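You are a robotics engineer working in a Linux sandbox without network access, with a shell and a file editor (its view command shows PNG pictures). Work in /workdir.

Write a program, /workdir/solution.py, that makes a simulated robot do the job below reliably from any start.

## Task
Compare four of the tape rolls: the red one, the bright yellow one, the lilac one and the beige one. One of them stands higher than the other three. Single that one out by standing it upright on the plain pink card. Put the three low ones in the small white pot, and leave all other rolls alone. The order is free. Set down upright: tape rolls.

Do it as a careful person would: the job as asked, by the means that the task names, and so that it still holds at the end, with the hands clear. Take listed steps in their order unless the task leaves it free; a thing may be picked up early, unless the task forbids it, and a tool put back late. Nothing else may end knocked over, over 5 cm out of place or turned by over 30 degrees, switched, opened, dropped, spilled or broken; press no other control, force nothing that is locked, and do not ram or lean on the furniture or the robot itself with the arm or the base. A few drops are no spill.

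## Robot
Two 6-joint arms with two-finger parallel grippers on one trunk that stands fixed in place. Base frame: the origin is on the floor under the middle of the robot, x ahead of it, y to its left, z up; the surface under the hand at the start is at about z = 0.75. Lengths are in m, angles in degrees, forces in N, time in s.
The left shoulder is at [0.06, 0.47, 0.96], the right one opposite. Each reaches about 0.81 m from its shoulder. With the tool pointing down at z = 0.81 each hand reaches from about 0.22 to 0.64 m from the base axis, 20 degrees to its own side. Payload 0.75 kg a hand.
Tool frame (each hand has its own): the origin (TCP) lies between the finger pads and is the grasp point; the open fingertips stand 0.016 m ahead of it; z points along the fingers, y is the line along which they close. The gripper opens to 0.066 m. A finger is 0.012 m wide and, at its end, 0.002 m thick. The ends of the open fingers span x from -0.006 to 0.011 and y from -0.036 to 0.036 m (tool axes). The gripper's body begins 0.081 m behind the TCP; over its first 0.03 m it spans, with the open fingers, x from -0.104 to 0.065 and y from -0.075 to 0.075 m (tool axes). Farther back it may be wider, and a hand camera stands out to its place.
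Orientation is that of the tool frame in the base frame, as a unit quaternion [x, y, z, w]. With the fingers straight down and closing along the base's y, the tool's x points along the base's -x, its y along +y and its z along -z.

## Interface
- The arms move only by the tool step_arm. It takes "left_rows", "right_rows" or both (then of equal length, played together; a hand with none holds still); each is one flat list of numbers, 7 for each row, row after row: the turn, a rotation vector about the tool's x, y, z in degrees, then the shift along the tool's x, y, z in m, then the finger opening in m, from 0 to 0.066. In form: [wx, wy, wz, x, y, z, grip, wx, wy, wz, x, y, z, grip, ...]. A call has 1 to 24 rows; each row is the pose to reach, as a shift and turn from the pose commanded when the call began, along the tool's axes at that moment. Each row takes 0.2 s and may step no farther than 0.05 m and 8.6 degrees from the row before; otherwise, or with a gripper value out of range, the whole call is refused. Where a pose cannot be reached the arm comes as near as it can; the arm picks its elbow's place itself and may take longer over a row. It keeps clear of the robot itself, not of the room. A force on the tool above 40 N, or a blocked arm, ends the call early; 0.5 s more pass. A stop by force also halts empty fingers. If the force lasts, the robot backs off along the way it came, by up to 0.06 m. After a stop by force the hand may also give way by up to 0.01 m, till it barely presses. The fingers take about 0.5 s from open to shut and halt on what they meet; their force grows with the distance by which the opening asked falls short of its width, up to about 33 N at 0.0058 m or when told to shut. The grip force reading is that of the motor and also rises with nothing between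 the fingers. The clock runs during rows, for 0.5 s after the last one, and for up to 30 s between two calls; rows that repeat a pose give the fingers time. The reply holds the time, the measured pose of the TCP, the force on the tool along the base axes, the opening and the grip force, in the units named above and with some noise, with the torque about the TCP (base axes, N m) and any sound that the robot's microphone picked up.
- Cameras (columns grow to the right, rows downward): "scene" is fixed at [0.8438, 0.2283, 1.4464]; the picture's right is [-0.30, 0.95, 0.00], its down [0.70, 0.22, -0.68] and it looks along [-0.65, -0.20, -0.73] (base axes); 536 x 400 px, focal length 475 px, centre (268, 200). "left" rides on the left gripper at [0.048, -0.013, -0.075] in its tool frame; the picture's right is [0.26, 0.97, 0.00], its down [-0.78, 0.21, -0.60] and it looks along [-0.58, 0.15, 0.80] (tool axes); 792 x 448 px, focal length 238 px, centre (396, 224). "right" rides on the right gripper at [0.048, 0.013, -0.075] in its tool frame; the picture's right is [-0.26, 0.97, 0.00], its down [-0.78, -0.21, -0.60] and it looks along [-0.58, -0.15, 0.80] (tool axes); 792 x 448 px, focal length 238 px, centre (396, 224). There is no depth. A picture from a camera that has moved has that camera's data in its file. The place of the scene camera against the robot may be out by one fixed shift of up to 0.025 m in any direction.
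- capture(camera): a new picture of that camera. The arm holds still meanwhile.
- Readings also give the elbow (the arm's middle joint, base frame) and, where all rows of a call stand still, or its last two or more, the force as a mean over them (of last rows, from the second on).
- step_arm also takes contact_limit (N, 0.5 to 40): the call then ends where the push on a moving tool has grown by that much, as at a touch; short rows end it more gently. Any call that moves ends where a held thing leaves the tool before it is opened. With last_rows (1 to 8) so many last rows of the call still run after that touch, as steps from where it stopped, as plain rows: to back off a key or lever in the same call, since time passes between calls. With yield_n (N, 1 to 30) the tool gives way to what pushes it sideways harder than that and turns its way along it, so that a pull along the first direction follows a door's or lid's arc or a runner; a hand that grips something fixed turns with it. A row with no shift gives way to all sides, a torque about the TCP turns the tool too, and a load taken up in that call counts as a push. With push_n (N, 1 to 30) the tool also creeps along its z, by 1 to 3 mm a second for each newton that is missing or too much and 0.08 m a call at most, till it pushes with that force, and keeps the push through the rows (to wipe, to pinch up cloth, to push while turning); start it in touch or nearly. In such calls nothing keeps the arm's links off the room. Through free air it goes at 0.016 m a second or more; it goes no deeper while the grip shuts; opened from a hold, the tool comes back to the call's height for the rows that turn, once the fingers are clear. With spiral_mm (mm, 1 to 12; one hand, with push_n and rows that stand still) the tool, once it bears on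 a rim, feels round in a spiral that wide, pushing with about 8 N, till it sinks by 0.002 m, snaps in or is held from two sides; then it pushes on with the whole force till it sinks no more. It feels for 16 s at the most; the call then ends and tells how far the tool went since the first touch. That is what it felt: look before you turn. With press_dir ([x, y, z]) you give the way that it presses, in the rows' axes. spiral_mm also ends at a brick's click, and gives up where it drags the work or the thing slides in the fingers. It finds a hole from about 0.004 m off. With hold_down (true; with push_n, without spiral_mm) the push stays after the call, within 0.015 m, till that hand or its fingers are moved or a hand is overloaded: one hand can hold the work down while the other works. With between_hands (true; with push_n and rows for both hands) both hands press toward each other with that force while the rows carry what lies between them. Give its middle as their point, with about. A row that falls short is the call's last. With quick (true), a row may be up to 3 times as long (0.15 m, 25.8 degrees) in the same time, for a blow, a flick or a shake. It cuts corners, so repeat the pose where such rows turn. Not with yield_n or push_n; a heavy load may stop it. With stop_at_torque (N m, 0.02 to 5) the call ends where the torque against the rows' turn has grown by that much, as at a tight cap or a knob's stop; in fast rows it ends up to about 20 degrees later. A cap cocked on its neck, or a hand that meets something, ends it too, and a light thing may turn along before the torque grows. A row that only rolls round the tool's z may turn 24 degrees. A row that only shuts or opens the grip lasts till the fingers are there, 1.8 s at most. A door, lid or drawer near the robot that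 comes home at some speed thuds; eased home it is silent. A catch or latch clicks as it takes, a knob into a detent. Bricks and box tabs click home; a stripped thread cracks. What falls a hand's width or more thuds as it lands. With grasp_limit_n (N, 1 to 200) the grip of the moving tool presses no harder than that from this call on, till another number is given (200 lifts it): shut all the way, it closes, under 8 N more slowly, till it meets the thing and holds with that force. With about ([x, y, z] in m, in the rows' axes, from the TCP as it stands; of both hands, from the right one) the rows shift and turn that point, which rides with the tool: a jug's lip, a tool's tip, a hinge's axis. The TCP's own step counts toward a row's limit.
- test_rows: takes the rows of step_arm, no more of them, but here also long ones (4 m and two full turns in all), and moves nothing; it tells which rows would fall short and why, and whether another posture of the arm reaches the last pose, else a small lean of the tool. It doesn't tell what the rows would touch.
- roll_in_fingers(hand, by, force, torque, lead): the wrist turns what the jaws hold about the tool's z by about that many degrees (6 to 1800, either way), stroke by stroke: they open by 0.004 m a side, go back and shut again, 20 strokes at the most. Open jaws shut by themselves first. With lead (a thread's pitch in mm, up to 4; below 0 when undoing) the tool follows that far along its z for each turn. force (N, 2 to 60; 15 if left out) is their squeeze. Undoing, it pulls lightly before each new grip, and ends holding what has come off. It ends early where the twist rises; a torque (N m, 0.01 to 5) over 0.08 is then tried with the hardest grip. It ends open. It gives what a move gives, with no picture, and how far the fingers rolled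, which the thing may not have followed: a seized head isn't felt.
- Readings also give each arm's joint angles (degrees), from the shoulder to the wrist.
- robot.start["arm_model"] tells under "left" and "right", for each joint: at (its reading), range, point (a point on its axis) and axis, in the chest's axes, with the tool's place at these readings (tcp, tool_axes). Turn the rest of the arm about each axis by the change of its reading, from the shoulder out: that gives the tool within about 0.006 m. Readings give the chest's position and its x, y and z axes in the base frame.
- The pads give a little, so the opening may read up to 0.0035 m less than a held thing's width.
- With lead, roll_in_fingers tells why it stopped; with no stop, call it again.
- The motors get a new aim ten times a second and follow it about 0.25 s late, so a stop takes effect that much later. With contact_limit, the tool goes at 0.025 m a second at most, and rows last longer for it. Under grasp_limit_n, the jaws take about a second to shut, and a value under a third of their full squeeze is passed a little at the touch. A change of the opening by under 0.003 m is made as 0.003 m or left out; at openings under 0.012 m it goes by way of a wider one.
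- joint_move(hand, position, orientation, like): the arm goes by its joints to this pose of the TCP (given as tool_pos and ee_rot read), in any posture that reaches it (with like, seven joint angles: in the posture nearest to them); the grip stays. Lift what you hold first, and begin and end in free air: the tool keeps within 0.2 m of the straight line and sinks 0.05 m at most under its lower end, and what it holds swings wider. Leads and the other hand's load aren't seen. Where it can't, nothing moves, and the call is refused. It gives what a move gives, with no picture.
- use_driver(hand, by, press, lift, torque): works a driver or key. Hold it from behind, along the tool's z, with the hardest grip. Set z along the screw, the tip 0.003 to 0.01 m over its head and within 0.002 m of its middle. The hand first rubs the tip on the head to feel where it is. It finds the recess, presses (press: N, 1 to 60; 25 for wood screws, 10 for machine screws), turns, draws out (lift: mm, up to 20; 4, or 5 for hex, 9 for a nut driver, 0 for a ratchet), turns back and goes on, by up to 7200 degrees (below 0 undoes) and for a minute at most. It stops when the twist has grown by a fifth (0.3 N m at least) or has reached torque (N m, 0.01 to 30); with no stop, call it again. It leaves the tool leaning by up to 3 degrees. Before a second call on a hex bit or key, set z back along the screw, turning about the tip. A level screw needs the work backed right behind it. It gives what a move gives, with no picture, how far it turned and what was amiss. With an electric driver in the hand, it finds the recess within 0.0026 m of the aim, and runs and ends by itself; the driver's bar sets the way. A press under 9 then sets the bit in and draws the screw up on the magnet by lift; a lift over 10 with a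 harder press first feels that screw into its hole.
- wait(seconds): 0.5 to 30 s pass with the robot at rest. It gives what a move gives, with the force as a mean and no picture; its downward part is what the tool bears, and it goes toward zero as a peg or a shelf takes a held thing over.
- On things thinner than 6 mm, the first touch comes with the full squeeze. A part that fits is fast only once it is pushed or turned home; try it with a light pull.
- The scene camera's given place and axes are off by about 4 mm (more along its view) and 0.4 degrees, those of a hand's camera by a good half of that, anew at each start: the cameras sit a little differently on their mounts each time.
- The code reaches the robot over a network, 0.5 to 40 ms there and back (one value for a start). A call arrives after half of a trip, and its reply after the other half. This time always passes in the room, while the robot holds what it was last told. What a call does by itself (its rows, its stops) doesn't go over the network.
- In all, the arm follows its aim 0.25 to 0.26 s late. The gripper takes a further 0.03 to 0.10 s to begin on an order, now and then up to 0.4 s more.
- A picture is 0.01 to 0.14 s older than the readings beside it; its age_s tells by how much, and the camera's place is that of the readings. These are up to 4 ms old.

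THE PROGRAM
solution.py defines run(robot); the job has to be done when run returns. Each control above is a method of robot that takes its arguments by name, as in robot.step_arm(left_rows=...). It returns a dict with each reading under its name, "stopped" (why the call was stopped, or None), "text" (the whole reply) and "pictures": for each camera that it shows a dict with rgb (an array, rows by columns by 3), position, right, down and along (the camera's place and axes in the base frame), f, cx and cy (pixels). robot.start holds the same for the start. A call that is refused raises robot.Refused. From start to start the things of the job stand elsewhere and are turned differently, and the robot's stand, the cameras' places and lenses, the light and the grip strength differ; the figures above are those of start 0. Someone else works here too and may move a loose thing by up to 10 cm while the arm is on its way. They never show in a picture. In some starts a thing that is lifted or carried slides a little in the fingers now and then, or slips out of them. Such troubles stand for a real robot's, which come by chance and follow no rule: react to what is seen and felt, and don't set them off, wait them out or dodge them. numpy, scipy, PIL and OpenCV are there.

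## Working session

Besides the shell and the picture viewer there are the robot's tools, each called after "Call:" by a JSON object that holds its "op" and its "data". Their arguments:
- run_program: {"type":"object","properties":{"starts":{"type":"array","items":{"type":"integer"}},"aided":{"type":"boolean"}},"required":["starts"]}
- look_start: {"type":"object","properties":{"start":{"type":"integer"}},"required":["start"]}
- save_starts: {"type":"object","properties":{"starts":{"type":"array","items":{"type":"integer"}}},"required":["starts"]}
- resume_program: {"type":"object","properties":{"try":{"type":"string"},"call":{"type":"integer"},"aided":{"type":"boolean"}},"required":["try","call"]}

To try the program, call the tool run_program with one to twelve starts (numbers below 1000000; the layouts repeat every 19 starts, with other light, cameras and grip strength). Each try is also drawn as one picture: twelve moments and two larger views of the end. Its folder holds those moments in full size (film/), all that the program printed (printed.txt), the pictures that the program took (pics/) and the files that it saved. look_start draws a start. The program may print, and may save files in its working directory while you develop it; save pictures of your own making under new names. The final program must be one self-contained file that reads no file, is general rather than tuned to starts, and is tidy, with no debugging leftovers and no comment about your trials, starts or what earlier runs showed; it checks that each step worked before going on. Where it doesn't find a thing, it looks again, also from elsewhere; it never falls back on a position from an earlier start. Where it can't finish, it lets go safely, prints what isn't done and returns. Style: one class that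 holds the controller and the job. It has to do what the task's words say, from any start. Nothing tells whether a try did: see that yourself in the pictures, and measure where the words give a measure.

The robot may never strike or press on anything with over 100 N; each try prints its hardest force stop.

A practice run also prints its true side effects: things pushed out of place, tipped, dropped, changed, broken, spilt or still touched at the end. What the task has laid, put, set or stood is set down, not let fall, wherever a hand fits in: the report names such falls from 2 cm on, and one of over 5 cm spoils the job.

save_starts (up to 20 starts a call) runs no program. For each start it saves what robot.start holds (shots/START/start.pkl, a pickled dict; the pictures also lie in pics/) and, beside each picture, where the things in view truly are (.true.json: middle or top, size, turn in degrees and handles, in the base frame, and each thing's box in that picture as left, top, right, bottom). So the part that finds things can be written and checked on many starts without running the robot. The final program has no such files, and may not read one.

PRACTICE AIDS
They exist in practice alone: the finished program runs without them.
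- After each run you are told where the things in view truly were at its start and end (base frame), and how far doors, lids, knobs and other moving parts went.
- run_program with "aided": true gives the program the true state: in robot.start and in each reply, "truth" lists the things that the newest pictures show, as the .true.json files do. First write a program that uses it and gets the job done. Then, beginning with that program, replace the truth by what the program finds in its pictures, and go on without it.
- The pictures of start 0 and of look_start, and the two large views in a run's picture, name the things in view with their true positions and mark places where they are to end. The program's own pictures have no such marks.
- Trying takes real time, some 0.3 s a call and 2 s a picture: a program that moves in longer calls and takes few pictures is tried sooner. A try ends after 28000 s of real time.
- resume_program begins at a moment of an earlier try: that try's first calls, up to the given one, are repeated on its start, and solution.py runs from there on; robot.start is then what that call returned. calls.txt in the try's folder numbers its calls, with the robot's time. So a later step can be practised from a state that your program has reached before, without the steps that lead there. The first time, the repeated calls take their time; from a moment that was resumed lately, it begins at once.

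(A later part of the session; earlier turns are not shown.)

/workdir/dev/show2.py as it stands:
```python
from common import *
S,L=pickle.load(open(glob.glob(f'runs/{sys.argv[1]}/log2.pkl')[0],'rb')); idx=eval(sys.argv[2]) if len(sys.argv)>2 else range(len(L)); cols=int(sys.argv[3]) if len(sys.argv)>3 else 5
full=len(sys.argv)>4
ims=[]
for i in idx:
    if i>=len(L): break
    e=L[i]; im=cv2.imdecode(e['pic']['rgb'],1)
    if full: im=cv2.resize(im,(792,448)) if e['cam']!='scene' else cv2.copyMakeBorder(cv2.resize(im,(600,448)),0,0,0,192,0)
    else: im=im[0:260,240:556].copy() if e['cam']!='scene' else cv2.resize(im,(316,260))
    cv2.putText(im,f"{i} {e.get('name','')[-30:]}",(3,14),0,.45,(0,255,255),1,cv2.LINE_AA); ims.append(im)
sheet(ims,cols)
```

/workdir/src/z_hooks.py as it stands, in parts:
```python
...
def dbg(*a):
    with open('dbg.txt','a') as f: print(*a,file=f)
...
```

```bash
cd /workdir && cat > dev/rep.sh <<'EOF'
#!/bin/bash
# summary of runs with prefix $1 ; $2 = extra pattern
cd /workdir
for d in runs/$1_start*; do echo "## $d"; grep -h "PRINT\|PLAN\|SOUND${2:+\\|$2}" $d/dbg.txt | sed 's/  */ /g;s/\[ /[/g' | cut -c1-${3:-150}; done
EOF
dev/rep.sh 013 "GRIP\|RELEASE\|INPOT\| held" 190 | head -90; python3 dev/show2.py 013_start3 "range(13,28)" 5
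```

```text
## runs/013_start0
PRINT Heights in mm: lilac 15, red 15, yellow 16, beige 44
PLAN red left lean 6 side 1.0 pot [0.4723 0.0499 0.8197] cpu 0.01
GRIP left 0.0 -> 0.0074 t 30.0 T red [0.384, 0.234, 0.758] tilt 1 z [0.75, 0.766] T pot [0.47, 0.05, 0.785] tilt 0 z [0.75, 0.82]
 held [2.3 17.3 5.1] axis [-0.5 -0.8] match 0.77
 held [2.5 17.7 5.4] axis [-1.3 0.8] match 0.73
 held [2.7 17.6 5. ] axis [10.6 9.6] match 0.75
 held [3. 17.5 4.9] axis [10.7 9.1] match 0.73
 held [3. 17.5 4.9] axis [10.2 9.7] match 0.10
RELEASE T red [0.476, 0.049, 0.784] tilt 14 z [0.77, 0.799] T pot [0.47, 0.05, 0.785] tilt 0 z [0.75, 0.82] entry (np.float64(0.04538171191139981), array([0.003, -0. , 0. ]))
GRIP left 0.013 -> 0.0135 t 44.4 T red [0.473, 0.049, 0.761] tilt 0 z [0.754, 0.769] T pot [0.47, 0.05, 0.785] tilt 0 z [0.75, 0.82]
INPOT red True 1.00 T red [0.473, 0.049, 0.761] tilt 0 z [0.754, 0.769] T pot [0.47, 0.05, 0.785] tilt 0 z [0.75, 0.82]
PLAN lilac right lean 4 side -1.0 spot [0.32 -0.04 0.75] cpu 0.07
GRIP right 0.0 -> 0.0072 t 60.3 T lilac [0.279, -0.128, 0.758] tilt 1 z [0.75, 0.766] T pot [0.47, 0.05, 0.785] tilt 0 z [0.75, 0.82]
 held [2.1 -17.5 5.1] axis [-0.8 0.4] match 0.82
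 held [2.2 -17.2 5. ] axis [-0.9 0.8] match 0.86
RELEASE T lilac [0.319, -0.036, 0.758] tilt 1 z [0.75, 0.766] 
GRIP right 0.022 -> 0.0222 t 67.3 T lilac [0.319, -0.036, 0.757] tilt 0 z [0.75, 0.765] T pot [0.47, 0.05, 0.785] tilt 0 z [0.75, 0.82]
PLAN lilac left lean 6 side 1.0 pot [0.4705 0.0489 0.818 ] cpu 0.02
GRIP left 0.0 -> 0.0078 t 82.0 T lilac [0.317, -0.037, 0.758] tilt 1 z [0.75, 0.766] T pot [0.47, 0.05, 0.785] tilt 0 z [0.75, 0.82]
 held [2. 17.7 4. ] axis [-0.6 -1.2] match 0.65
 held [1.6 17.6 4.5] axis [-2.7 0.5] match 0.71
 held [2.2 17.5 3.8] axis [10.8 7.7] match 0.77
 held [2.1 17.2 3.7] axis [11.4 7.9] match 0.84
 held [2.1 17.2 3.7] axis [10.8 8.2] match 0.03
RELEASE T lilac [0.475, 0.053, 0.785] tilt 13 z [0.772, 0.798] T pot [0.47, 0.05, 0.785] tilt 0 z [0.75, 0.82] entry (np.float64(0.04404075687132732), array([0.003, -0. , 0. ]))
GRIP left 0.013 -> 0.0127 t 97.0 T lilac [0.475, 0.052, 0.776] tilt 0 z [0.769, 0.784] T pot [0.47, 0.05, 0.785] tilt 0 z [0.75, 0.82]
INPOT lilac True 1.00 T lilac [0.475, 0.052, 0.776] tilt 0 z [0.769, 0.784] T pot [0.47, 0.05, 0.785] tilt 0 z [0.75, 0.82]
PLAN yellow right lean 4 side -1.0 spot [0.36 -0.02 0.75] cpu 0.05
GRIP right 0.0 -> 0.0074 t 113.0 T yellow [0.385, -0.081, 0.758] tilt 1 z [0.75, 0.766] T pot [0.47, 0.05, 0.785] tilt 0 z [0.75, 0.82]
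 held [1.4 -17.4 3. ] axis [-1.4 0. ] match 0.83
 held [1.6 -17.3 3.3] axis [-1.3 0.7] match 0.82
RELEASE T yellow [0.36, -0.016, 0.758] tilt 1 z [0.75, 0.766] 
GRIP right 0.022 -> 0.022 t 119.7 T yellow [0.36, -0.016, 0.757] tilt 0 z [0.75, 0.765] T pot [0.47, 0.05, 0.785] tilt 0 z [0.75, 0.82]
PLAN yellow left lean 6 side 1.0 pot [0.4703 0.0491 0.8181] cpu 0.02
GRIP left 0.0 -> 0.0074 t 134.4 T yellow [0.359, -0.016, 0.758] tilt 1 z [0.75, 0.766] T pot [0.47, 0.05, 0.785] tilt 0 z [0.75, 0.82]
 held [2.1 18. 4.9] axis [-0.2 -0.5] match 0.82
 held [1.7 17.7 5. ] axis [2. 0.1] match 0.74
 held [2.1 17.5 5.3] axis [5.5 8. ] match 0.76
 held [1.9 17.7 4.8] axis [5.1 8.2] match 0.76
 held [1.9 17.7 4.8] axis [5.3 8. ] match 0.37
RELEASE T yellow [0.472, 0.055, 0.795] tilt 9 z [0.783, 0.806] T pot [0.47, 0.05, 0.785] tilt 0 z [0.75, 0.82] entry (np.float64(0.032445575819224165), array([0.003, -0. , 0. ]))
GRIP left 0.013 -> 0.0135 t 148.6 T yellow [0.472, 0.053, 0.791] tilt 0 z [0.784, 0.799] T pot [0.47, 0.05, 0.785] tilt 0 z [0.75, 0.82]
INPOT yellow True 1.00 T yellow [0.472, 0.053, 0.791] tilt 0 z [0.784, 0.799] T pot [0.47, 0.05, 0.785] tilt 0 z [0.75, 0.82]
PLAN beige left lean 4 side 1.0 card [0.488 0.218 0.75 ] cpu 0.02
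GRIP left 0.0 -> 0.0089 t 159.5 T beige [0.291, 0.039, 0.773] tilt 2 z [0.75, 0.797] T pot [0.47, 0.05, 0.785] tilt 0 z [0.75, 0.82]
 held [2.9 16.5 -0.8] axis [-1.9 -1. ] match 1.00
 held [2.7 15.8 -0.8] axis [-1.4 -2. ] match 1.00
 held [2.7 15.9 -0.6] axis [-1.1 -1.8] match 0.96
RELEASE T beige [0.487, 0.201, 0.774] tilt 2 z [0.75, 0.797] 
GRIP left 0.022 -> 0.022 t 170.6 T beige [0.487, 0.201, 0.773] tilt 0 z [0.75, 0.795] T pot [0.47, 0.05, 0.785] tilt 0 z [0.75, 0.82]
## runs/013_start3
PRINT Heights in mm: red 15, lilac 15, yellow 15, beige 44
PLAN yellow right lean 26 side -1.0 pot [0.5274 -0.0113 0.82 ] cpu 0.03
GRIP right 0.0 -> 0.0087 t 57.8 T yellow [0.344, -0.15, 0.759] tilt 3 z [0.75, 0.768] T pot [0.521, -0.014, 0.785] tilt 0 z [0.75, 0.82]
 held [0.6 -17. 4.7] axis [-2.6 -1.3] match 0.88
 held [0.6 -17. 4.2] axis [-3.3 0.3] match 0.88
 held [0.9 -17.2 4.5] axis [7. -8.5] match 0.88
 held [1. -17. 4.5] axis [6.4 -9. ] match 0.87
 held [-10.6 -9.3 9.6] axis [21. 14.] match 0.61
RELEASE T yellow [0.525, -0.017, 0.797] tilt 12 z [0.784, 0.81] T pot [0.521, -0.014, 0.785] tilt 0 z [0.75, 0.82] entry (np.float64(0.024814060985132974), array([-0. , 0.003, 0. ]))
GRIP right 0.013 -> 0.0129 t 72.4 T yellow [0.521, -0.011, 0.762] tilt 1 z [0.754, 0.77] T pot [0.52, -0.014, 0.785] tilt 1 z [0.75, 0.821]
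INPOT yellow True 1.00 T yellow [0.521, -0.011, 0.761] tilt 0 z [0.754, 0.769] T pot [0.52, -0.014, 0.785] tilt 0 z [0.75, 0.82]
PLAN lilac right lean 26 side -1.0 pot [0.5185 -0.0043 0.8206] cpu 0.03
GRIP right 0.0 -> 0.0086 t 84.5 T lilac [0.429, -0.132, 0.758] tilt 2 z [0.75, 0.767] T pot [0.52, -0.014, 0.785] tilt 0 z [0.75, 0.82]
 held [1.4 -17.1 6.9] axis [-1.8 -0.2] match 0.89
 held [1.2 -17.4 6.7] axis [-1.7 0.9] match 0.90
 held [1.7 -16.8 7.1] axis [10.1 -6.4] match 0.81
 held [1.5 -16.6 6.5] axis [9.9 -7.6] match 0.86
 held [1.5 -16.6 6.5] axis [9.7 -7.8] match 0.36
RELEASE T lilac [0.529, -0.013, 0.796] tilt 13 z [0.782, 0.81] T pot [0.52, -0.014, 0.785] tilt 0 z [0.75, 0.82] entry (np.float64(0.03439574721284501), array([0.005, 0.002, 0. ]))
GRIP right 0.013 -> 0.0135 t 98.9 T lilac [0.524, -0.01, 0.776] tilt 0 z [0.769, 0.784] T pot [0.52, -0.014, 0.785] tilt 0 z [0.75, 0.82]
INPOT lilac True 1.00 T lilac [0.524, -0.01, 0.776] tilt 0 z [0.769, 0.784] T pot [0.52, -0.014, 0.785] tilt 0 z [0.75, 0.82]
PLAN red right lean 26 side -1.0 pot [0.5189 -0.0031 0.819 ] cpu 0.08
GRIP right 0.0 -> 0.0086 t 111.8 T red [0.334, 0.0, 0.758] tilt 2 z [0.75, 0.767] T pot [0.52, -0.014, 0.785] tilt 0 z [0.75, 0.82]
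 held [0.8 -17. 6.3] axis [-1.5 -1.4] match 0.91
 held [1.4 -17. 6.3] axis [0. 0.8] match 0.91
 held [1.5 -16.8 5.8] axis [10.6 -7.2] match 0.92
 held [1.4 -16.7 6.1] axis [10.2 -7.8] match 0.93
 held [1.4 -16.7 6.1] axis [9.4 -8.3] match 0.49
RELEASE T red [0.528, -0.014, 0.801] tilt 13 z [0.789, 0.814] T pot [0.52, -0.014, 0.785] tilt 0 z [0.75, 0.82] entry (np.float64(0.031024556422733728), array([0.003, -0. , 0. ]))
GRIP right 0.013 -> 0.0135 t 125.9 T red [0.528, -0.014, 0.791] tilt 0 z [0.784, 0.799] T pot [0.52, -0.014, 0.785] tilt 0 z [0.75, 0.82]
INPOT red True 1.00 T red [0.528, -0.014, 0.791] tilt 0 z [0.784, 0.799] T pot [0.52, -0.014, 0.785] tilt 0 z [0.75, 0.82]
PLAN beige left lean 8 side 1.0 card [0.536 0.132 0.75 ] cpu 0.02
GRIP left 0.0 -> 0.0093 t 142.6 T beige [0.328, 0.092, 0.773] tilt 2 z [0.75, 0.797] T pot [0.52, -0.014, 0.785] tilt 0 z [0.75, 0.82]
 held [2.4 16.6 -0.5] axis [-1.4 -0.6] match 1.00
 held [2.4 17. -1.2] axis [-1.6 -0.8] match 0.99
 held [2.5 16.4 -0.9] axis [-1.5 -1.3] match 0.89
RELEASE T beige [0.541, 0.134, 0.774] tilt 2 z [0.75, 0.797] 
GRIP left 0.022 -> 0.0222 t 154.0 T beige [0.542, 0.134, 0.773] tilt 0 z [0.75, 0.795] T pot [0.52, -0.014, 0.785] tilt 0 z [0.75, 0.82]
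```

View /workdir/pics/a.png

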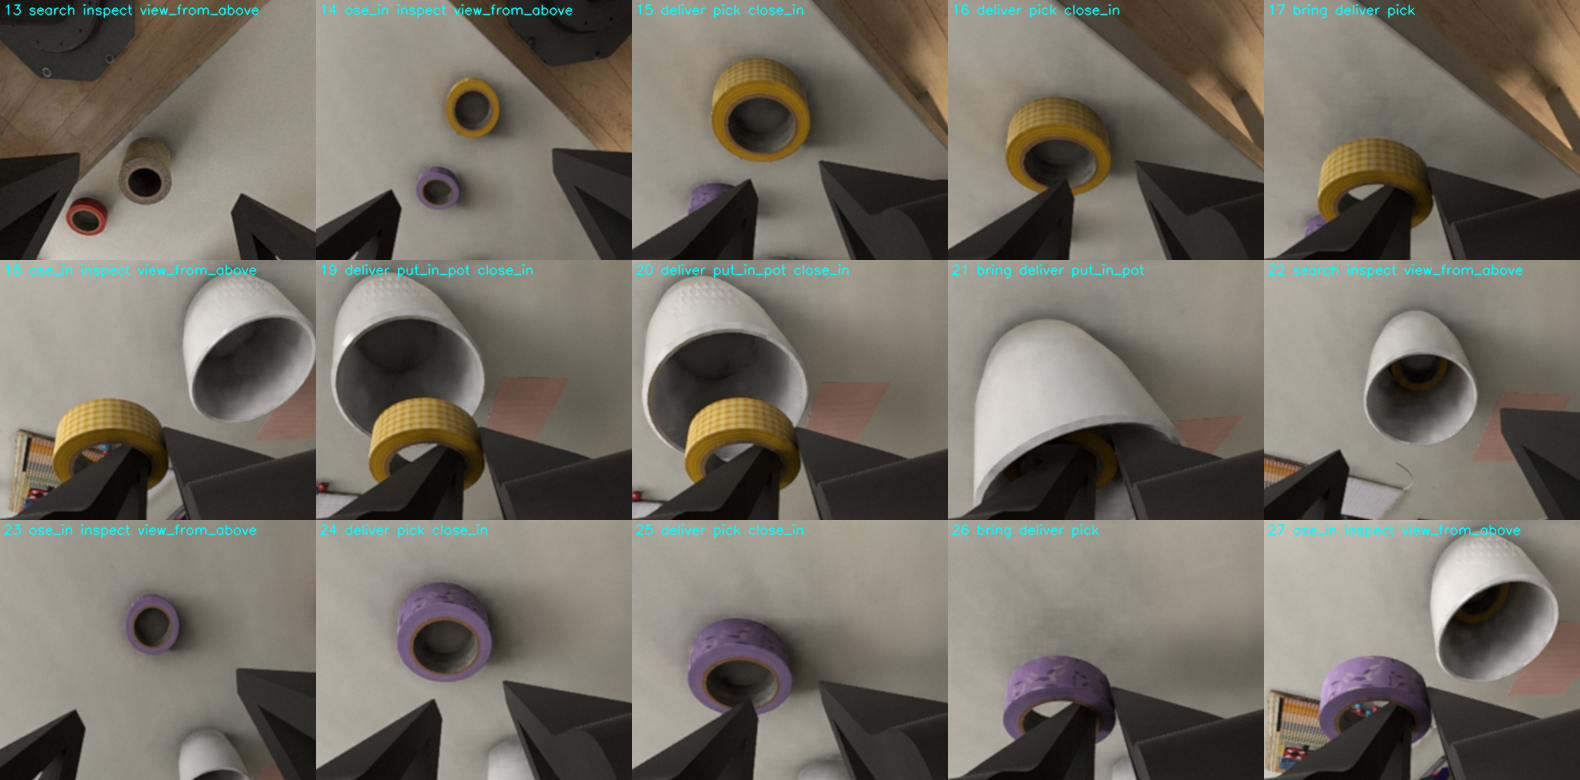

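```bash
cd /workdir && for r in 0 3; do grep -B9 "^RELEASE.*entry" runs/013_start$r/dbg.txt | grep "find\|goal" | sed 's/  */ /g;s/\[ /[/g;s/skew.*//' | cut -c1-200; done | head -40
```

```text
 find pot [0.4684 0.0501 0.8164] h 0.0700 match 0.85 seen 0.67 col 0.96 dT [-1.6 0.1 -3.6] 
left t 38.8 goal [0.4643 0.0403 0.8405] err [-3.4 1.7 -5.9] [0.8 0.7 0.2] F [-6.0, 6.1, 4.0] w 0.0074 elb 48.6 T red [0.471, 0.053, 0.821] tilt 14 z [0.806, 0.836] 
left t 39.7 goal [0.4643 0.0403 0.8254] err [-2.8 1. -4.2] [0.6 0.5 -0.4] F [-6.2, 4.1, 4.3] w 0.0074 elb 49.1 T red [0.472, 0.052, 0.808] tilt 14 z [0.793, 0.822] 
left t 40.8 goal [0.4643 0.0403 0.8102] err [-2. 1.6 -2.7] [0.4 0.3 0. ] F [-10.9, 10.0, 4.2] w 0.0074 elb 50.3 T red [0.473, 0.053, 0.794] tilt 14 z [0.779, 0.808] 
left t 41.9 goal [0.4643 0.0403 0.7951] err [1.4 -1.7 2.7] [-0.3 -0.3 -0.1] F [-17.9, 14.8, 3.9] w 0.0074 elb 49.7 T red [0.476, 0.049, 0.784] tilt 14 z [0.77, 0.799] 
 find pot [0.4687 0.0494 0.8184] h 0.0700 match 0.87 seen 0.48 col 1.00 dT [-1.3 -0.6 -1.6] 
 find pot [0.4686 0.0507 0.819 ] h 0.0700 match 0.75 seen 0.66 col 1.00 dT [-1.4 0.7 -1. ] 
left t 91.4 goal [0.4641 0.041 0.8416] err [0.8 -0.6 -0.5] [0.1 0.1 0.2] F [-17.9, 16.5, 1.9] w 0.0078 elb 46.8 T lilac [0.475, 0.052, 0.829] tilt 13 z [0.816, 0.842] 
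left t 92.6 goal [0.4641 0.041 0.8269] err [2.1 0.2 0.9] [0. -0.1 0.4] F [2.9, -3.5, 5.1] w 0.0078 elb 47.9 T lilac [0.477, 0.052, 0.816] tilt 13 z [0.802, 0.829] 
left t 93.7 goal [0.4641 0.041 0.8122] err [1.4 0.5 -0.2] [-0. -0.1 0.8] F [2.8, -1.1, 6.6] w 0.0078 elb 49.4 T lilac [0.476, 0.053, 0.8] tilt 13 z [0.787, 0.813] 
left t 94.8 goal [0.4641 0.041 0.7976] err [0.5 0.9 -0.8] [0. -0. 0.7] F [-0.2, 1.1, 4.4] w 0.0078 elb 50.3 T lilac [0.475, 0.053, 0.785] tilt 13 z [0.772, 0.798] 
 find pot [0.4674 0.0496 0.8167] h 0.0700 match 0.70 seen 0.46 col 1.00 dT [-2.6 -0.4 -3.3] 
 find pot [0.4689 0.0496 0.8168] h 0.0700 match 0.89 seen 0.65 col 1.00 dT [-1.1 -0.4 -3.2] 
left t 143.2 goal [0.4618 0.0409 0.8403] err [-0.1 1. -3.3] [0.1 0.2 0.3] F [3.8, -3.8, 4.6] w 0.0074 elb 55.2 T yellow [0.473, 0.054, 0.824] tilt 9 z [0.813, 0.836] 
left t 144.3 goal [0.4618 0.0409 0.8295] err [0.1 1.8 -1.5] [0.2 -0. 0.4] F [-3.2, 2.4, 3.3] w 0.0074 elb 56.1 T yellow [0.474, 0.055, 0.815] tilt 9 z [0.804, 0.827] 
left t 145.3 goal [0.4618 0.0409 0.8187] err [-0.4 1.6 -1.8] [0.4 0.3 0.2] F [0.5, -1.3, 4.2] w 0.0074 elb 56.1 T yellow [0.473, 0.054, 0.804] tilt 9 z [0.793, 0.816] 
left t 146.2 goal [0.4618 0.0409 0.8079] err [-1.1 1.7 -0.7] [0.2 0.4 0.4] F [-4.3, 5.1, 6.2] w 0.0074 elb 56.9 T yellow [0.472, 0.055, 0.795] tilt 9 z [0.783, 0.806] 
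 find pot [0.4684 0.0498 0.8196] h 0.0700 match 0.81 seen 0.44 col 1.00 dT [-1.6 -0.2 -0.4] 
 find pot [0.5165 -0.0065 0.8177] h 0.0700 match 0.77 seen 0.72 col 1.00 dT [-4.5 7.5 -2.3] 
right t 67.8 goal [0.5105 -0.0001 0.8412] err [0.6 0.2 -0.7] [-0.3 -0.2 -0.1] F [-16.1, -14.8, 2.7] w 0.0082 elb 48.7 T yellow [0.526, -0.016, 0.83] tilt 12 z [0.817, 0.843] 
right t 68.8 goal [0.5105 -0.0001 0.8303] err [-1.1 -0.9 -2.5] [-0.4 0.4 -0. ] F [3.6, 3.7, 4.1] w 0.0082 elb 49.7 T yellow [0.525, -0.017, 0.818] tilt 12 z [0.805, 0.831] 
right t 69.8 goal [0.5105 -0.0001 0.8194] err [-0.7 -0.6 -0.8] [-0.4 0.3 -0. ] F [-2.5, -1.6, 4.0] w 0.0082 elb 49.7 T yellow [0.525, -0.017, 0.809] tilt 12 z [0.796, 0.822] 
right t 70.7 goal [0.5105 -0.0001 0.8084] err [-0.6 -0.9 -1.1] [-0.3 0.3 -0.3] F [2.2, 3.6, 5.3] w 0.0082 elb 50.4 T yellow [0.525, -0.017, 0.797] tilt 12 z [0.784, 0.81] 
 find pot [0.5168 -0.0054 0.8156] h 0.0700 match 0.91 seen 0.39 col 1.00 dT [-4.2 8.6 -4.4] 
 find pot [0.5166 -0.0061 0.8176] h 0.0700 match 0.77 seen 0.71 col 1.00 dT [-3.4 7.9 -2.4] 
right t 93.5 goal [0.5118 0.0017 0.8423] err [1.2 0.4 2.5] [-0.2 -0. 0.2] F [-18.6, -16.8, 1.8] w 0.0086 elb 47.7 T lilac [0.528, -0.013, 0.832] tilt 13 z [0.818, 0.845] 
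right t 94.6 goal [0.5118 0.0017 0.8308] err [-0.6 -0.5 0.5] [-0.1 0.2 0. ] F [2.6, 2.9, 4.3] w 0.0086 elb 49.4 T lilac [0.526, -0.014, 0.818] tilt 13 z [0.804, 0.832] 
right t 95.8 goal [0.5118 0.0017 0.8193] err [0.2 -1.6 -0.6] [-0.5 0.2 -0.1] F [-4.7, -4.8, 3.5] w 0.0086 elb 49.7 T lilac [0.527, -0.015, 0.806] tilt 13 z [0.792, 0.819] 
right t 96.9 goal [0.5118 0.0017 0.8078] err [1.6 0.6 1.8] [0. -0.1 -0.2] F [-3.9, -4.3, 5.0] w 0.0086 elb 49.4 T lilac [0.529, -0.013, 0.797] tilt 13 z [0.783, 0.81] 
 find pot None 
 find pot [0.5172 -0.006 0.8176] h 0.0700 match 0.77 seen 0.71 col 1.00 dT [-2.8 8. -2.4] 
right t 121.2 goal [0.5103 0.0001 0.8418] err [-0.4 -1. -1.1] [-0.5 0.5 -0.2] F [-5.7, -4.8, 4.6] w 0.0084 elb 47.7 T red [0.524, -0.017, 0.828] tilt 14 z [0.815, 0.841] 
right t 122.1 goal [0.5103 0.0001 0.8314] err [1.4 -0.2 2. ] [-0.2 -0. -0.3] F [-0.8, -0.2, 3.5] w 0.0084 elb 48.3 T red [0.526, -0.016, 0.821] tilt 13 z [0.808, 0.834] 
right t 123.3 goal [0.5103 0.0001 0.8211] err [1.3 -0.3 1.2] [-0.1 -0.1 -0.4] F [2.8, 3.5, 4.6] w 0.0084 elb 49.3 T red [0.526, -0.016, 0.81] tilt 13 z [0.797, 0.822] 
right t 124.5 goal [0.5103 0.0001 0.8108] err [2.4 1.7 3. ] [0.2 -0.5 0.1] F [-18.8, -15.0, 2.5] w 0.0084 elb 48.8 T red [0.528, -0.014, 0.801] tilt 13 z [0.789, 0.814] 
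 find pot [0.5164 -0.0054 0.8155] h 0.0700 match 0.81 seen 0.52 col 1.00 dT [-3.6 8.6 -4.5] 
```

Call:
{"op": "run_program", "data": {"starts": [1,2,4,8,11,14,15,16], "aided": true}}

```text
start 1: the program ran to its end; ended at 143 s after 124 calls; force stops 0; side effects: none; picture: runs/014_start1/film.png
truly, at the start (base frame, m): wide map tape roll middle [0.247, -0.049, 0.772], turned -84.0 degrees; pink journalling card middle [0.439, 0.224, 0.75], turned -3.0 degrees; spare red tape roll middle [0.285, 0.181, 0.757], turned 50.0 degrees; spare lilac tape roll middle [0.288, -0.277, 0.757], turned -67.0 degrees; spare mustard tape roll middle [0.318, -0.063, 0.757], turned 35.0 degrees; small white pot middle [0.419, -0.004, 0.785], turned -160.0 degrees; curl of backing paper middle [0.566, 0.112, 0.753], its own corners [[0.595, 0.122, 0.75], [0.547, 0.085, 0.75], [0.547, 0.085, 0.756], [0.595, 0.122, 0.756]], 77% lying open; double-sided tape roll middle [0.538, -0.288, 0.754], turned 177.0 degrees; bead page marker middle [0.592, 0.029, 0.755], turned to 0.4 degrees (shut -100.0, open 100.0); small kraft tape roll middle [0.61, -0.173, 0.756], turned -168.0 degrees; bead page marker middle [0.593, 0.013, 0.755], turned to 0.4 degrees (shut -100.0, open 100.0); pen cap middle [0.499, 0.39, 0.756], turned -88.0 degrees; playground photo middle [0.611, -0.258, 0.751], its own corners [[0.549, -0.23, 0.751], [0.563, -0.306, 0.751], [0.673, -0.285, 0.751], [0.659, -0.21, 0.751]], 100% lying open; botanical book page middle [0.608, -0.278, 0.75], its own corners [[0.52, -0.24, 0.75], [0.555, -0.358, 0.75], [0.697, -0.316, 0.75], [0.662, -0.198, 0.75]], 100% lying open; black tape roll middle [0.669, -0.167, 0.756], turned 145.0 degrees
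truly, at the end (base frame, m): wide map tape roll middle [0.44, 0.223, 0.773], turned -47.0 degrees; pink journalling card middle [0.439, 0.224, 0.75], turned -3.0 degrees; spare red tape roll middle [0.422, -0.004, 0.791], turned 42.0 degrees; spare lilac tape roll middle [0.417, -0.002, 0.761], turned -31.0 degrees; spare mustard tape roll middle [0.419, -0.004, 0.776], turned 88.0 degrees; pen cap middle [0.499, 0.39, 0.756], turned -88.0 degrees; black journal pen middle [0.497, 0.444, 0.755], turned -88.0 degrees; double-sided tape roll middle [0.538, -0.288, 0.754], turned 177.0 degrees; meadow sticker photo middle [0.566, 0.473, 0.751], turned -90.0 degrees; botanical book page middle [0.608, -0.278, 0.75], its own corners [[0.52, -0.24, 0.75], [0.555, -0.358, 0.75], [0.697, -0.316, 0.75], [0.662, -0.198, 0.75]], 100% lying open; beach sticker photo middle [0.566, 0.557, 0.751], turned -90.0 degrees; playground photo middle [0.611, -0.258, 0.751], its own corners [[0.549, -0.23, 0.751], [0.563, -0.306, 0.751], [0.673, -0.285, 0.751], [0.659, -0.21, 0.751]], 100% lying open; poem page middle [0.635, -0.356, 0.751], its own corners [[0.583, -0.245, 0.751], [0.516, -0.385, 0.75], [0.687, -0.465, 0.763], [0.755, -0.328, 0.75]], 100% lying open; small white pot middle [0.418, -0.005, 0.785], turned -159.0 degrees
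truly, parts that move: bead page marker turns from -100 (shut) to 100 (open) degrees: 0.4 at the start, 0.4 to 0.4 on the way, 0.4 at the end; bead page marker turns from -100 (shut) to 100 (open) degrees: 0.4 at the start, 0.4 to 0.4 on the way, 0.4 at the end; checked page turns from 0 (shut) to 180 (open) degrees: -0 at the start, -0 to -0 on the way, -0 at the end; tea-stained page turns from 0 (shut) to 180 (open) degrees: -0 at the start, -0 to -0 on the way, -0 at the end; blue page turns from 0 (shut) to 180 (open) degrees: -0 at the start, -0 to -0 on the way, -0 at the end; squared page turns from 0 (shut) to 180 (open) degrees: 180 at the start, 180 to 180 on the way, 180 at the end; journal front cover turns from 0 (shut) to 180 (open) degrees: 180 at the start, 180 to 180 on the way, 180 at the end
Heights in mm: lilac 15, red 15, yellow 16, beige 44

start 2: the program crashed; ended at 47 s after 34 calls; force stops 0; side effects: none; picture: runs/014_start2/film.png
truly, at the start (base frame, m): wide map tape roll middle [0.285, 0.01, 0.772], turned -164.0 degrees; pink journalling card middle [0.401, 0.208, 0.75], turned -63.0 degrees; spare red tape roll middle [0.305, 0.115, 0.757], turned -115.0 degrees; white cup top [0.401, 0.023, 0.754], turned 152.0 degrees; spare lilac tape roll middle [0.379, -0.156, 0.757], turned 108.0 degrees; spare mustard tape roll middle [0.255, -0.094, 0.757], turned -137.0 degrees; small white pot middle [0.401, 0.023, 0.785], turned 152.0 degrees; curl of backing paper middle [0.566, 0.112, 0.753], its own corners [[0.595, 0.122, 0.75], [0.547, 0.085, 0.75], [0.547, 0.085, 0.756], [0.595, 0.122, 0.756]], 77% lying open; double-sided tape roll middle [0.538, -0.288, 0.754], turned 177.0 degrees; small kraft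 tape roll middle [0.61, -0.173, 0.756], turned -168.0 degrees; bead page marker middle [0.592, 0.029, 0.755], turned to 0.4 degrees (shut -100.0, open 100.0); bead page marker middle [0.593, 0.013, 0.755], turned to 0.4 degrees (shut -100.0, open 100.0); playground photo middle [0.611, -0.258, 0.751], its own corners [[0.549, -0.23, 0.751], [0.563, -0.306, 0.751], [0.673, -0.285, 0.751], [0.659, -0.21, 0.751]], 100% lying open; botanical book page middle [0.608, -0.278, 0.75], its own corners [[0.52, -0.24, 0.75], [0.555, -0.358, 0.75], [0.697, -0.316, 0.75], [0.662, -0.198, 0.75]], 100% lying open; black tape roll middle [0.669, -0.167, 0.756], turned 145.0 degrees; navy tape roll middle [0.665, -0.244, 0.757], turned -74.0 degrees
truly, at the end (base frame, m): wide map tape roll middle [0.285, 0.01, 0.772], turned -164.0 degrees; pink journalling card middle [0.401, 0.208, 0.75], turned -63.0 degrees; spare red tape roll middle [0.305, 0.115, 0.757], turned -115.0 degrees; white cup top [0.401, 0.023, 0.754], turned 152.0 degrees; spare lilac tape roll middle [0.379, -0.156, 0.757], turned 108.0 degrees; spare mustard tape roll middle [0.255, -0.094, 0.757], turned -137.0 degrees; pen cap middle [0.499, 0.39, 0.756], turned -88.0 degrees; curl of backing paper middle [0.566, 0.112, 0.753], its own corners [[0.595, 0.122, 0.75], [0.547, 0.085, 0.75], [0.547, 0.085, 0.756], [0.595, 0.122, 0.756]], 77% lying open; wide lime tape roll middle [0.681, 0.341, 0.766], turned 67.0 degrees; black journal pen middle [0.497, 0.444, 0.755], turned -88.0 degrees; small white pot middle [0.401, 0.023, 0.785], turned 152.0 degrees; meadow sticker photo middle [0.566, 0.473, 0.751], turned -90.0 degrees; bead page marker middle [0.592, 0.029, 0.755], turned to 0.4 degrees (shut -100.0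, open 100.0); bead page marker middle [0.593, 0.013, 0.755], turned to 0.4 degrees (shut -100.0, open 100.0); navy paper sleeve middle [0.753, 0.256, 0.752], turned -81.0 degrees; floral washi strip middle [0.642, 0.47, 0.751], turned -89.0 degrees
truly, parts that move: bead page marker turns from -100 (shut) to 100 (open) degrees: 0.4 at the start, 0.4 to 0.4 on the way, 0.4 at the end; bead page marker turns from -100 (shut) to 100 (open) degrees: 0.4 at the start, 0.4 to 0.4 on the way, 0.4 at the end; squared page turns from 0 (shut) to 180 (open) degrees: 180 at the start, 180 to 180 on the way, 180 at the end; journal front cover turns from 0 (shut) to 180 (open) degrees: 180 at the start, 180 to 180 on the way, 180 at the end; checked page turns from 0 (shut) to 180 (open) degrees: -0 at the start, -0 to -0 on the way, -0 at the end; tea-stained page turns from 0 (shut) to 180 (open) degrees: -0 at the start, -0 to -0 on the way, -0 at the end; blue page turns from 0 (shut) to 180 (open) degrees: -0 at the start, -0 to -0 on the way, -0 at the end; bead page marker turns from -100 (shut) to 100 (open) degrees: 0.4 at the start, 0.4 to 0.4 on the way, 0.4 at the end
Traceback (most recent call last):
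  File "solution.py", line 958, in run
    try: j.work()
         ~~~~~~^^
  File "solution.py", line 880, in work
    tall = self.compare()
  File "solution.py", line 849, in compare
    view, thing = self.search(name, back=0.045), self.things[name]
                  ~~~~~~~~~~~^^^^^^^^^^^^^^^^^^
  File "solution.py", line 658, in search
    raise RuntimeError(f"the {name} {'roll ' * (name in ROLLS)}is nowhere to be seen")
RuntimeError: the yellow roll is nowhere to be seen

start 4: the program ran to its end; ended at 177 s after 152 calls; force stops 0; side effects: none; picture: runs/014_start4/film.png
truly, at the start (base frame, m): wide map tape roll middle [0.313, 0.059, 0.772], turned -60.0 degrees; pink journalling card middle [0.366, 0.165, 0.75], turned -86.0 degrees; spare red tape roll middle [0.463, 0.162, 0.757], turned -137.0 degrees; white cup top [0.475, -0.103, 0.754], turned -174.0 degrees; spare lilac tape roll middle [0.349, -0.145, 0.757], turned -58.0 degrees; spare mustard tape roll middle [0.447, 0.009, 0.757], turned -77.0 degrees; small white pot middle [0.475, -0.103, 0.785], turned -174.0 degrees; curl of backing paper middle [0.616, 0.112, 0.753], its own corners [[0.645, 0.122, 0.75], [0.597, 0.085, 0.75], [0.597, 0.085, 0.756], [0.645, 0.122, 0.756]], 77% lying open; double-sided tape roll middle [0.588, -0.288, 0.754], turned 177.0 degrees; small kraft tape roll middle [0.66, -0.173, 0.756], turned -168.0 degrees; bead page marker middle [0.642, 0.029, 0.755], turned to 0.4 degrees (shut -100.0, open 100.0); bead page marker middle [0.643, 0.013, 0.755], turned to 0.4 degrees (shut -100.0, open 100.0); playground photo middle [0.661, -0.258, 0.751], its own corners [[0.599, -0.23, 0.751], [0.613, -0.306, 0.751], [0.723, -0.285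, 0.751], [0.709, -0.21, 0.751]], 100% lying open; botanical book page middle [0.658, -0.278, 0.75], its own corners [[0.57, -0.24, 0.75], [0.605, -0.358, 0.75], [0.747, -0.316, 0.75], [0.712, -0.198, 0.75]], 100% lying open
truly, at the end (base frame, m): wide map tape roll middle [0.368, 0.163, 0.773], turned -46.0 degrees; pink journalling card middle [0.366, 0.165, 0.75], turned -86.0 degrees; spare red tape roll middle [0.477, -0.107, 0.791], turned 177.0 degrees; white cup top [0.474, -0.103, 0.754], turned -172.0 degrees; spare lilac tape roll middle [0.477, -0.103, 0.761], turned -62.0 degrees; spare mustard tape roll middle [0.479, -0.102, 0.776], turned -97.0 degrees; pen cap middle [0.549, 0.39, 0.756], turned -88.0 degrees; black journal pen middle [0.547, 0.444, 0.755], turned -88.0 degrees; small white pot middle [0.474, -0.103, 0.785], turned -172.0 degrees; double-sided tape roll middle [0.588, -0.288, 0.754], turned 177.0 degrees; meadow sticker photo middle [0.616, 0.473, 0.751], turned -90.0 degrees
truly, parts that move: bead page marker turns from -100 (shut) to 100 (open) degrees: 0.4 at the start, 0.4 to 0.4 on the way, 0.4 at the end; bead page marker turns from -100 (shut) to 100 (open) degrees: 0.4 at the start, 0.4 to 0.4 on the way, 0.4 at the end; checked page turns from 0 (shut) to 180 (open) degrees: -0 at the start, -0 to -0 on the way, -0 at the end; tea-stained page turns from 0 (shut) to 180 (open) degrees: -0 at the start, -0 to -0 on the way, -0 at the end; squared page turns from 0 (shut) to 180 (open) degrees: 180 at the start, 180 to 180 on the way, 180 at the end; journal front cover turns from 0 (shut) to 180 (open) degrees: 180 at the start, 180 to 180 on the way, 180 at the end; blue page turns from 0 (shut) to 180 (open) degrees: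 -0 at the start, -0 to -0 on the way, -0 at the end
Heights in mm: red 5, lilac 15, yellow 16, beige 44
Trouble with the red roll: the fingers have no hold on the red roll.

start 8: the program ran to its end; ended at 173 s after 152 calls; force stops 0; side effects: none; picture: runs/014_start8/film.png
truly, at the start (base frame, m): wide map tape roll middle [0.461, -0.05, 0.772], turned -79.0 degrees; pink journalling card middle [0.439, 0.129, 0.75], turned -8.0 degrees; spare red tape roll middle [0.324, 0.216, 0.757], turned 37.0 degrees; white cup top [0.469, -0.174, 0.754], turned -134.0 degrees; spare lilac tape roll middle [0.318, -0.203, 0.757], turned 152.0 degrees; spare mustard tape roll middle [0.334, -0.136, 0.757], turned 2.0 degrees; small white pot middle [0.469, -0.174, 0.785], turned -134.0 degrees; double-sided tape roll middle [0.588, -0.338, 0.754], turned 177.0 degrees; curl of backing paper middle [0.616, 0.062, 0.753], its own corners [[0.645, 0.072, 0.75], [0.597, 0.035, 0.75], [0.597, 0.035, 0.756], [0.645, 0.072, 0.756]], 77% lying open; pen cap middle [0.549, 0.34, 0.756], turned -88.0 degrees; small kraft tape roll middle [0.66, -0.223, 0.756], turned -168.0 degrees; playground photo middle [0.661, -0.308, 0.751], its own corners [[0.599, -0.281, 0.751], [0.613, -0.356, 0.751], [0.723, -0.335, 0.751], [0.709, -0.26, 0.751]], 100% lying open; bead page marker middle [0.643, -0.038, 0.755], turned to 0.4 degrees (shut -100.0, open 100.0); botanical book page middle [0.658, -0.328, 0.75], its own corners [[0.57, -0.29, 0.75], [0.605, -0.408, 0.75], [0.747, -0.366, 0.75], [0.712, -0.248, 0.75]], 100% lying open; bead page marker middle [0.642, -0.021, 0.755], turned to 0.4 degrees (shut -100.0, open 100.0)
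truly, at the end (base frame, m): wide map tape roll middle [0.439, 0.127, 0.773], turned -43.0 degrees; pink journalling card middle [0.439, 0.129, 0.75], turned -8.0 degrees; spare red tape roll middle [0.474, -0.179, 0.791], turned -6.0 degrees; spare mustard tape roll middle [0.475, -0.177, 0.776], turned -14.0 degrees; small white pot middle [0.469, -0.174, 0.785], turned -134.0 degrees; pen cap middle [0.549, 0.34, 0.756], turned -88.0 degrees; black journal pen middle [0.547, 0.394, 0.755], turned -88.0 degrees; double-sided tape roll middle [0.588, -0.338, 0.754], turned 177.0 degrees; meadow sticker photo middle [0.616, 0.423, 0.751], turned -90.0 degrees; beach sticker photo middle [0.616, 0.507, 0.751], turned -90.0 degrees
truly, parts that move: bead page marker turns from -100 (shut) to 100 (open) degrees: 0.4 at the start, 0.4 to 0.4 on the way, 0.4 at the end; bead page marker turns from -100 (shut) to 100 (open) degrees: 0.4 at the start, 0.4 to 0.4 on the way, 0.4 at the end; checked page turns from 0 (shut) to 180 (open) degrees: -0 at the start, -0 to -0 on the way, -0 at the end; tea-stained page turns from 0 (shut) to 180 (open) degrees: -0 at the start, -0 to -0 on the way, -0 at the end; blue page turns from 0 (shut) to 180 (open) degrees: -0 at the start, -0 to -0 on the way, -0 at the end; squared page turns from 0 (shut) to 180 (open) degrees: 180 at the start, 180 to 180 on the way, 180 at the end; journal front cover turns from 0 (shut) to 180 (open) degrees: 180 at the start, 180 to 180 on the way, 180 at the end
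Heights in mm: lilac 14, red 15, yellow 16, beige 45

start 11: the program ran to its end; ended at 163 s after 136 calls; force stops 0; side effects: none; picture: runs/014_start11/film.png
truly, at the start (base frame, m): wide map tape roll middle [0.271, 0.151, 0.772], turned 60.0 degrees; pink journalling card middle [0.498, 0.108, 0.75], turned -97.0 degrees; spare red tape roll middle [0.422, 0.202, 0.757], turned 141.0 degrees; white cup top [0.471, -0.088, 0.754], turned -7.0 degrees; spare lilac tape roll middle [0.45, -0.259, 0.757], turned 5.0 degrees; spare mustard tape roll middle [0.35, -0.034, 0.757], turned -16.0 degrees; small white pot middle [0.471, -0.088, 0.785], turned -7.0 degrees; double-sided tape roll middle [0.588, -0.288, 0.754], turned 177.0 degrees; small kraft tape roll middle [0.66, -0.173, 0.756], turned -168.0 degrees; bead page marker middle [0.643, 0.013, 0.755], turned to 0.4 degrees (shut -100.0, open 100.0)
truly, at the end (base frame, m): wide map tape roll middle [0.5, 0.107, 0.773], turned 81.0 degrees; pink journalling card middle [0.499, 0.107, 0.75], turned -97.0 degrees; spare red tape roll middle [0.474, -0.091, 0.791], turned 100.0 degrees; white cup top [0.47, -0.088, 0.754], turned -7.0 degrees; spare lilac tape roll middle [0.474, -0.088, 0.761], turned 17.0 degrees; pen cap middle [0.549, 0.39, 0.756], turned -88.0 degrees; black journal pen middle [0.547, 0.444, 0.755], turned -88.0 degrees; small white pot middle [0.47, -0.088, 0.785], turned -7.0 degrees; double-sided tape roll middle [0.588, -0.288, 0.754], turned 177.0 degrees; meadow sticker photo middle [0.616, 0.473, 0.751], turned -90.0 degrees
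truly, parts that move: bead page marker turns from -100 (shut) to 100 (open) degrees: 0.4 at the start, 0.4 to 0.4 on the way, 0.4 at the end; bead page marker turns from -100 (shut) to 100 (open) degrees: 0.4 at the start, 0.4 to 0.4 on the way, 0.4 at the end; bead page marker turns from -100 (shut) to 100 (open) degrees: 0.4 at the start, 0.4 to 0.4 on the way, 0.4 at the end; squared page turns from 0 (shut) to 180 (open) degrees: 180 at the start, 180 to 180 on the way, 180 at the end; tea-stained page turns from 0 (shut) to 180 (open) degrees: -0 at the start, -0 to -0 on the way, -0 at the end; blue page turns from 0 (shut) to 180 (open) degrees: -0 at the start, -0 to -0 on the way, -0 at the end; journal front cover turns from 0 (shut) to 180 (open) degrees: 180 at the start, 180 to 180 on the way, 180 at the end; checked page turns from 0 (shut) to 180 (open) degrees: -0 at the start, -0 to -0 on the way, -0 at the end
Heights in mm: lilac 14, red 15, yellow 15, beige 45

start 14: the program ran to its end; ended at 151 s after 136 calls; force stops 0; side effects: none; picture: runs/014_start14/film.png
truly, at the start (base frame, m): wide map tape roll middle [0.284, -0.045, 0.772], turned -69.0 degrees; pink journalling card middle [0.395, 0.093, 0.75], turned -122.0 degrees; spare red tape roll middle [0.338, 0.187, 0.757], turned -27.0 degrees; white cup top [0.419, -0.057, 0.754], turned -171.0 degrees; spare lilac tape roll middle [0.321, -0.2, 0.757], turned 18.0 degrees; spare mustard tape roll middle [0.349, -0.134, 0.757], turned -82.0 degrees; small white pot middle [0.419, -0.057, 0.785], turned -171.0 degrees; double-sided tape roll middle [0.538, -0.288, 0.754], turned 177.0 degrees; curl of backing paper middle [0.566, 0.112, 0.753],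 its own corners [[0.595, 0.122, 0.75], [0.547, 0.085, 0.75], [0.547, 0.085, 0.756], [0.595, 0.122, 0.756]], 77% lying open; small kraft tape roll middle [0.61, -0.173, 0.756], turned -168.0 degrees; playground photo middle [0.611, -0.258, 0.751], its own corners [[0.549, -0.23, 0.751], [0.563, -0.306, 0.751], [0.673, -0.285, 0.751], [0.659, -0.21, 0.751]], 100% lying open; botanical book page middle [0.608, -0.278, 0.75], its own corners [[0.52, -0.24, 0.75], [0.555, -0.358, 0.75], [0.697, -0.316, 0.75], [0.662, -0.198, 0.75]], 100% lying open; bead page marker middle [0.592, 0.029, 0.755], turned to 0.4 degrees (shut -100.0, open 100.0); bead page marker middle [0.593, 0.013, 0.755], turned to 0.4 degrees (shut -100.0, open 100.0); navy tape roll middle [0.665, -0.244, 0.757], turned -74.0 degrees; black tape roll middle [0.669, -0.167, 0.756], turned 145.0 degrees
truly, at the end (base frame, m): wide map tape roll middle [0.397, 0.092, 0.773], turned -51.0 degrees; pink journalling card middle [0.395, 0.093, 0.75], turned -122.0 degrees; spare red tape roll middle [0.422, -0.059, 0.791], turned -60.0 degrees; white cup top [0.417, -0.056, 0.754], turned -168.0 degrees; spare lilac tape roll middle [0.418, -0.052, 0.761], turned 27.0 degrees; spare mustard tape roll middle [0.42, -0.057, 0.776], turned -79.0 degrees; double-sided tape roll middle [0.538, -0.288, 0.754], turned 177.0 degrees; small white pot middle [0.417, -0.056, 0.785], turned -168.0 degrees; botanical book page middle [0.608, -0.278, 0.75], its own corners [[0.52, -0.24, 0.75], [0.555, -0.358, 0.75], [0.697, -0.316, 0.75], [0.662, -0.198, 0.75]], 100% lying open; playground photo middle [0.611, -0.258, 0.751], its own corners [[0.549, -0.23, 0.751], [0.563, -0.306, 0.751], [0.673, -0.285, 0.751],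 [0.659, -0.21, 0.751]], 100% lying open; poem page middle [0.635, -0.356, 0.751], its own corners [[0.583, -0.245, 0.751], [0.516, -0.385, 0.75], [0.687, -0.465, 0.763], [0.755, -0.328, 0.75]], 100% lying open
truly, parts that move: bead page marker turns from -100 (shut) to 100 (open) degrees: 0.4 at the start, 0.4 to 0.4 on the way, 0.4 at the end; bead page marker turns from -100 (shut) to 100 (open) degrees: 0.4 at the start, 0.4 to 0.4 on the way, 0.4 at the end; bead page marker turns from -100 (shut) to 100 (open) degrees: 0.4 at the start, 0.4 to 0.4 on the way, 0.4 at the end; checked page turns from 0 (shut) to 180 (open) degrees: -0 at the start, -0 to -0 on the way, -0 at the end; tea-stained page turns from 0 (shut) to 180 (open) degrees: -0 at the start, -0 to -0 on the way, -0 at the end; blue page turns from 0 (shut) to 180 (open) degrees: -0 at the start, -0 to -0 on the way, -0 at the end; squared page turns from 0 (shut) to 180 (open) degrees: 180 at the start, 180 to 180 on the way, 180 at the end; journal front cover turns from 0 (shut) to 180 (open) degrees: 180 at the start, 180 to 180 on the way, 180 at the end
Heights in mm: lilac 14, red 15, yellow 16, beige 45

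start 15: the program ran to its end; ended at 161 s after 136 calls; force stops 0; side effects: none; picture: runs/014_start15/film.png
truly, at the start (base frame, m): wide map tape roll middle [0.326, 0.057, 0.772], turned 60.0 degrees; pink journalling card middle [0.475, 0.072, 0.75], turned -72.0 degrees; spare red tape roll middle [0.417, 0.222, 0.757], turned 31.0 degrees; white cup top [0.499, -0.052, 0.754], turned -171.0 degrees; spare lilac tape roll middle [0.357, -0.247, 0.757], turned 33.0 degrees; spare mustard tape roll middle [0.369, -0.029, 0.757], turned -91.0 degrees; small white pot middle [0.499, -0.052, 0.785], turned -171.0 degrees; double-sided tape roll middle [0.588, -0.288, 0.754], turned 177.0 degrees
truly, at the end (base frame, m): wide map tape roll middle [0.475, 0.072, 0.773], turned 60.0 degrees; pink journalling card middle [0.475, 0.072, 0.75], turned -72.0 degrees; spare red tape roll middle [0.502, -0.056, 0.791], turned -7.0 degrees; white cup top [0.499, -0.052, 0.754], turned -171.0 degrees; spare lilac tape roll middle [0.498, -0.052, 0.761], turned 2.0 degrees; spare mustard tape roll middle [0.503, -0.048, 0.776], turned -94.0 degrees; pen cap middle [0.549, 0.39, 0.756], turned -88.0 degrees; black journal pen middle [0.547, 0.444, 0.755], turned -88.0 degrees; double-sided tape roll middle [0.588, -0.288, 0.754], turned 177.0 degrees; small white pot middle [0.499, -0.052, 0.785], turned -171.0 degrees; meadow sticker photo middle [0.616, 0.473, 0.751], turned -90.0 degrees
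truly, parts that move: bead page marker turns from -100 (shut) to 100 (open) degrees: 0.4 at the start, 0.4 to 0.4 on the way, 0.4 at the end; bead page marker turns from -100 (shut) to 100 (open) degrees: 0.4 at the start, 0.4 to 0.4 on the way, 0.4 at the end; tea-stained page turns from 0 (shut) to 180 (open) degrees: -0 at the start, -0 to -0 on the way, -0 at the end; bead page marker turns from -100 (shut) to 100 (open) degrees: 0.4 at the start, 0.4 to 0.4 on the way, 0.4 at the end; blue page turns from 0 (shut) to 180 (open) degrees: -0 at the start, -0 to -0 on the way, -0 at the end; checked page turns from 0 (shut) to 180 (open) degrees: -0 at the start, -0 to -0 on the way, -0 at the end; squared page turns from 0 (shut) to 180 (open) degrees: 180 at the start, 180 to 180 on the way, 180 at the end; journal front cover turns from 0 (shut) to 180 (open) degrees: 180 at the start, 180 to 180 on the way, 180 at the end
Heights in mm: red 14, lilac 15, yellow 15, beige 45

start 16: the program ran to its end; ended at 177 s after 152 calls; force stops 0; side effects: none; picture: runs/014_start16/film.png
truly, at the start (base frame, m): wide map tape roll middle [0.513, -0.043, 0.772], turned -78.0 degrees; pink journalling card middle [0.498, 0.083, 0.75], turned 63.0 degrees; spare red tape roll middle [0.483, 0.233, 0.757], turned -117.0 degrees; spare lilac tape roll middle [0.401, -0.259, 0.757], turned 166.0 degrees; spare mustard tape roll middle [0.374, -0.086, 0.757], turned 44.0 degrees; small white pot middle [0.505, -0.151, 0.785], turned 19.0 degrees; curl of backing paper middle [0.666, 0.112, 0.753], its own corners [[0.695, 0.122, 0.75], [0.647, 0.085, 0.75], [0.647, 0.085, 0.756], [0.695, 0.122, 0.756]], 77% lying open; double-sided tape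 roll middle [0.638, -0.288, 0.754], turned 177.0 degrees
truly, at the end (base frame, m): wide map tape roll middle [0.497, 0.082, 0.773], turned -64.0 degrees; pink journalling card middle [0.497, 0.083, 0.75], turned 63.0 degrees; spare red tape roll middle [0.509, -0.153, 0.791], turned -163.0 degrees; spare lilac tape roll middle [0.507, -0.151, 0.761], turned 177.0 degrees; spare mustard tape roll middle [0.506, -0.153, 0.776], turned 28.0 degrees; small white pot middle [0.505, -0.151, 0.785], turned 20.0 degrees; double-sided tape roll middle [0.638, -0.288, 0.754], turned 177.0 degrees
truly, parts that move: bead page marker turns from -100 (shut) to 100 (open) degrees: 0.4 at the start, 0.4 to 0.4 on the way, 0.4 at the end; bead page marker turns from -100 (shut) to 100 (open) degrees: 0.4 at the start, 0.4 to 0.4 on the way, 0.4 at the end; checked page turns from 0 (shut) to 180 (open) degrees: -0 at the start, -0 to -0 on the way, -0 at the end; bead page marker turns from -100 (shut) to 100 (open) degrees: 0.4 at the start, 0.4 to 0.4 on the way, 0.4 at the end; squared page turns from 0 (shut) to 180 (open) degrees: 180 at the start, 180 to 180 on the way, 180 at the end; journal front cover turns from 0 (shut) to 180 (open) degrees: 180 at the start, 180 to 180 on the way, 180 at the end; tea-stained page turns from 0 (shut) to 180 (open) degrees: -0 at the start, -0 to -0 on the way, -0 at the end; blue page turns from 0 (shut) to 180 (open) degrees: -0 at the start, -0 to -0 on the way, -0 at the end
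Heights in mm: lilac 14, red 15, yellow 16, beige 45
```

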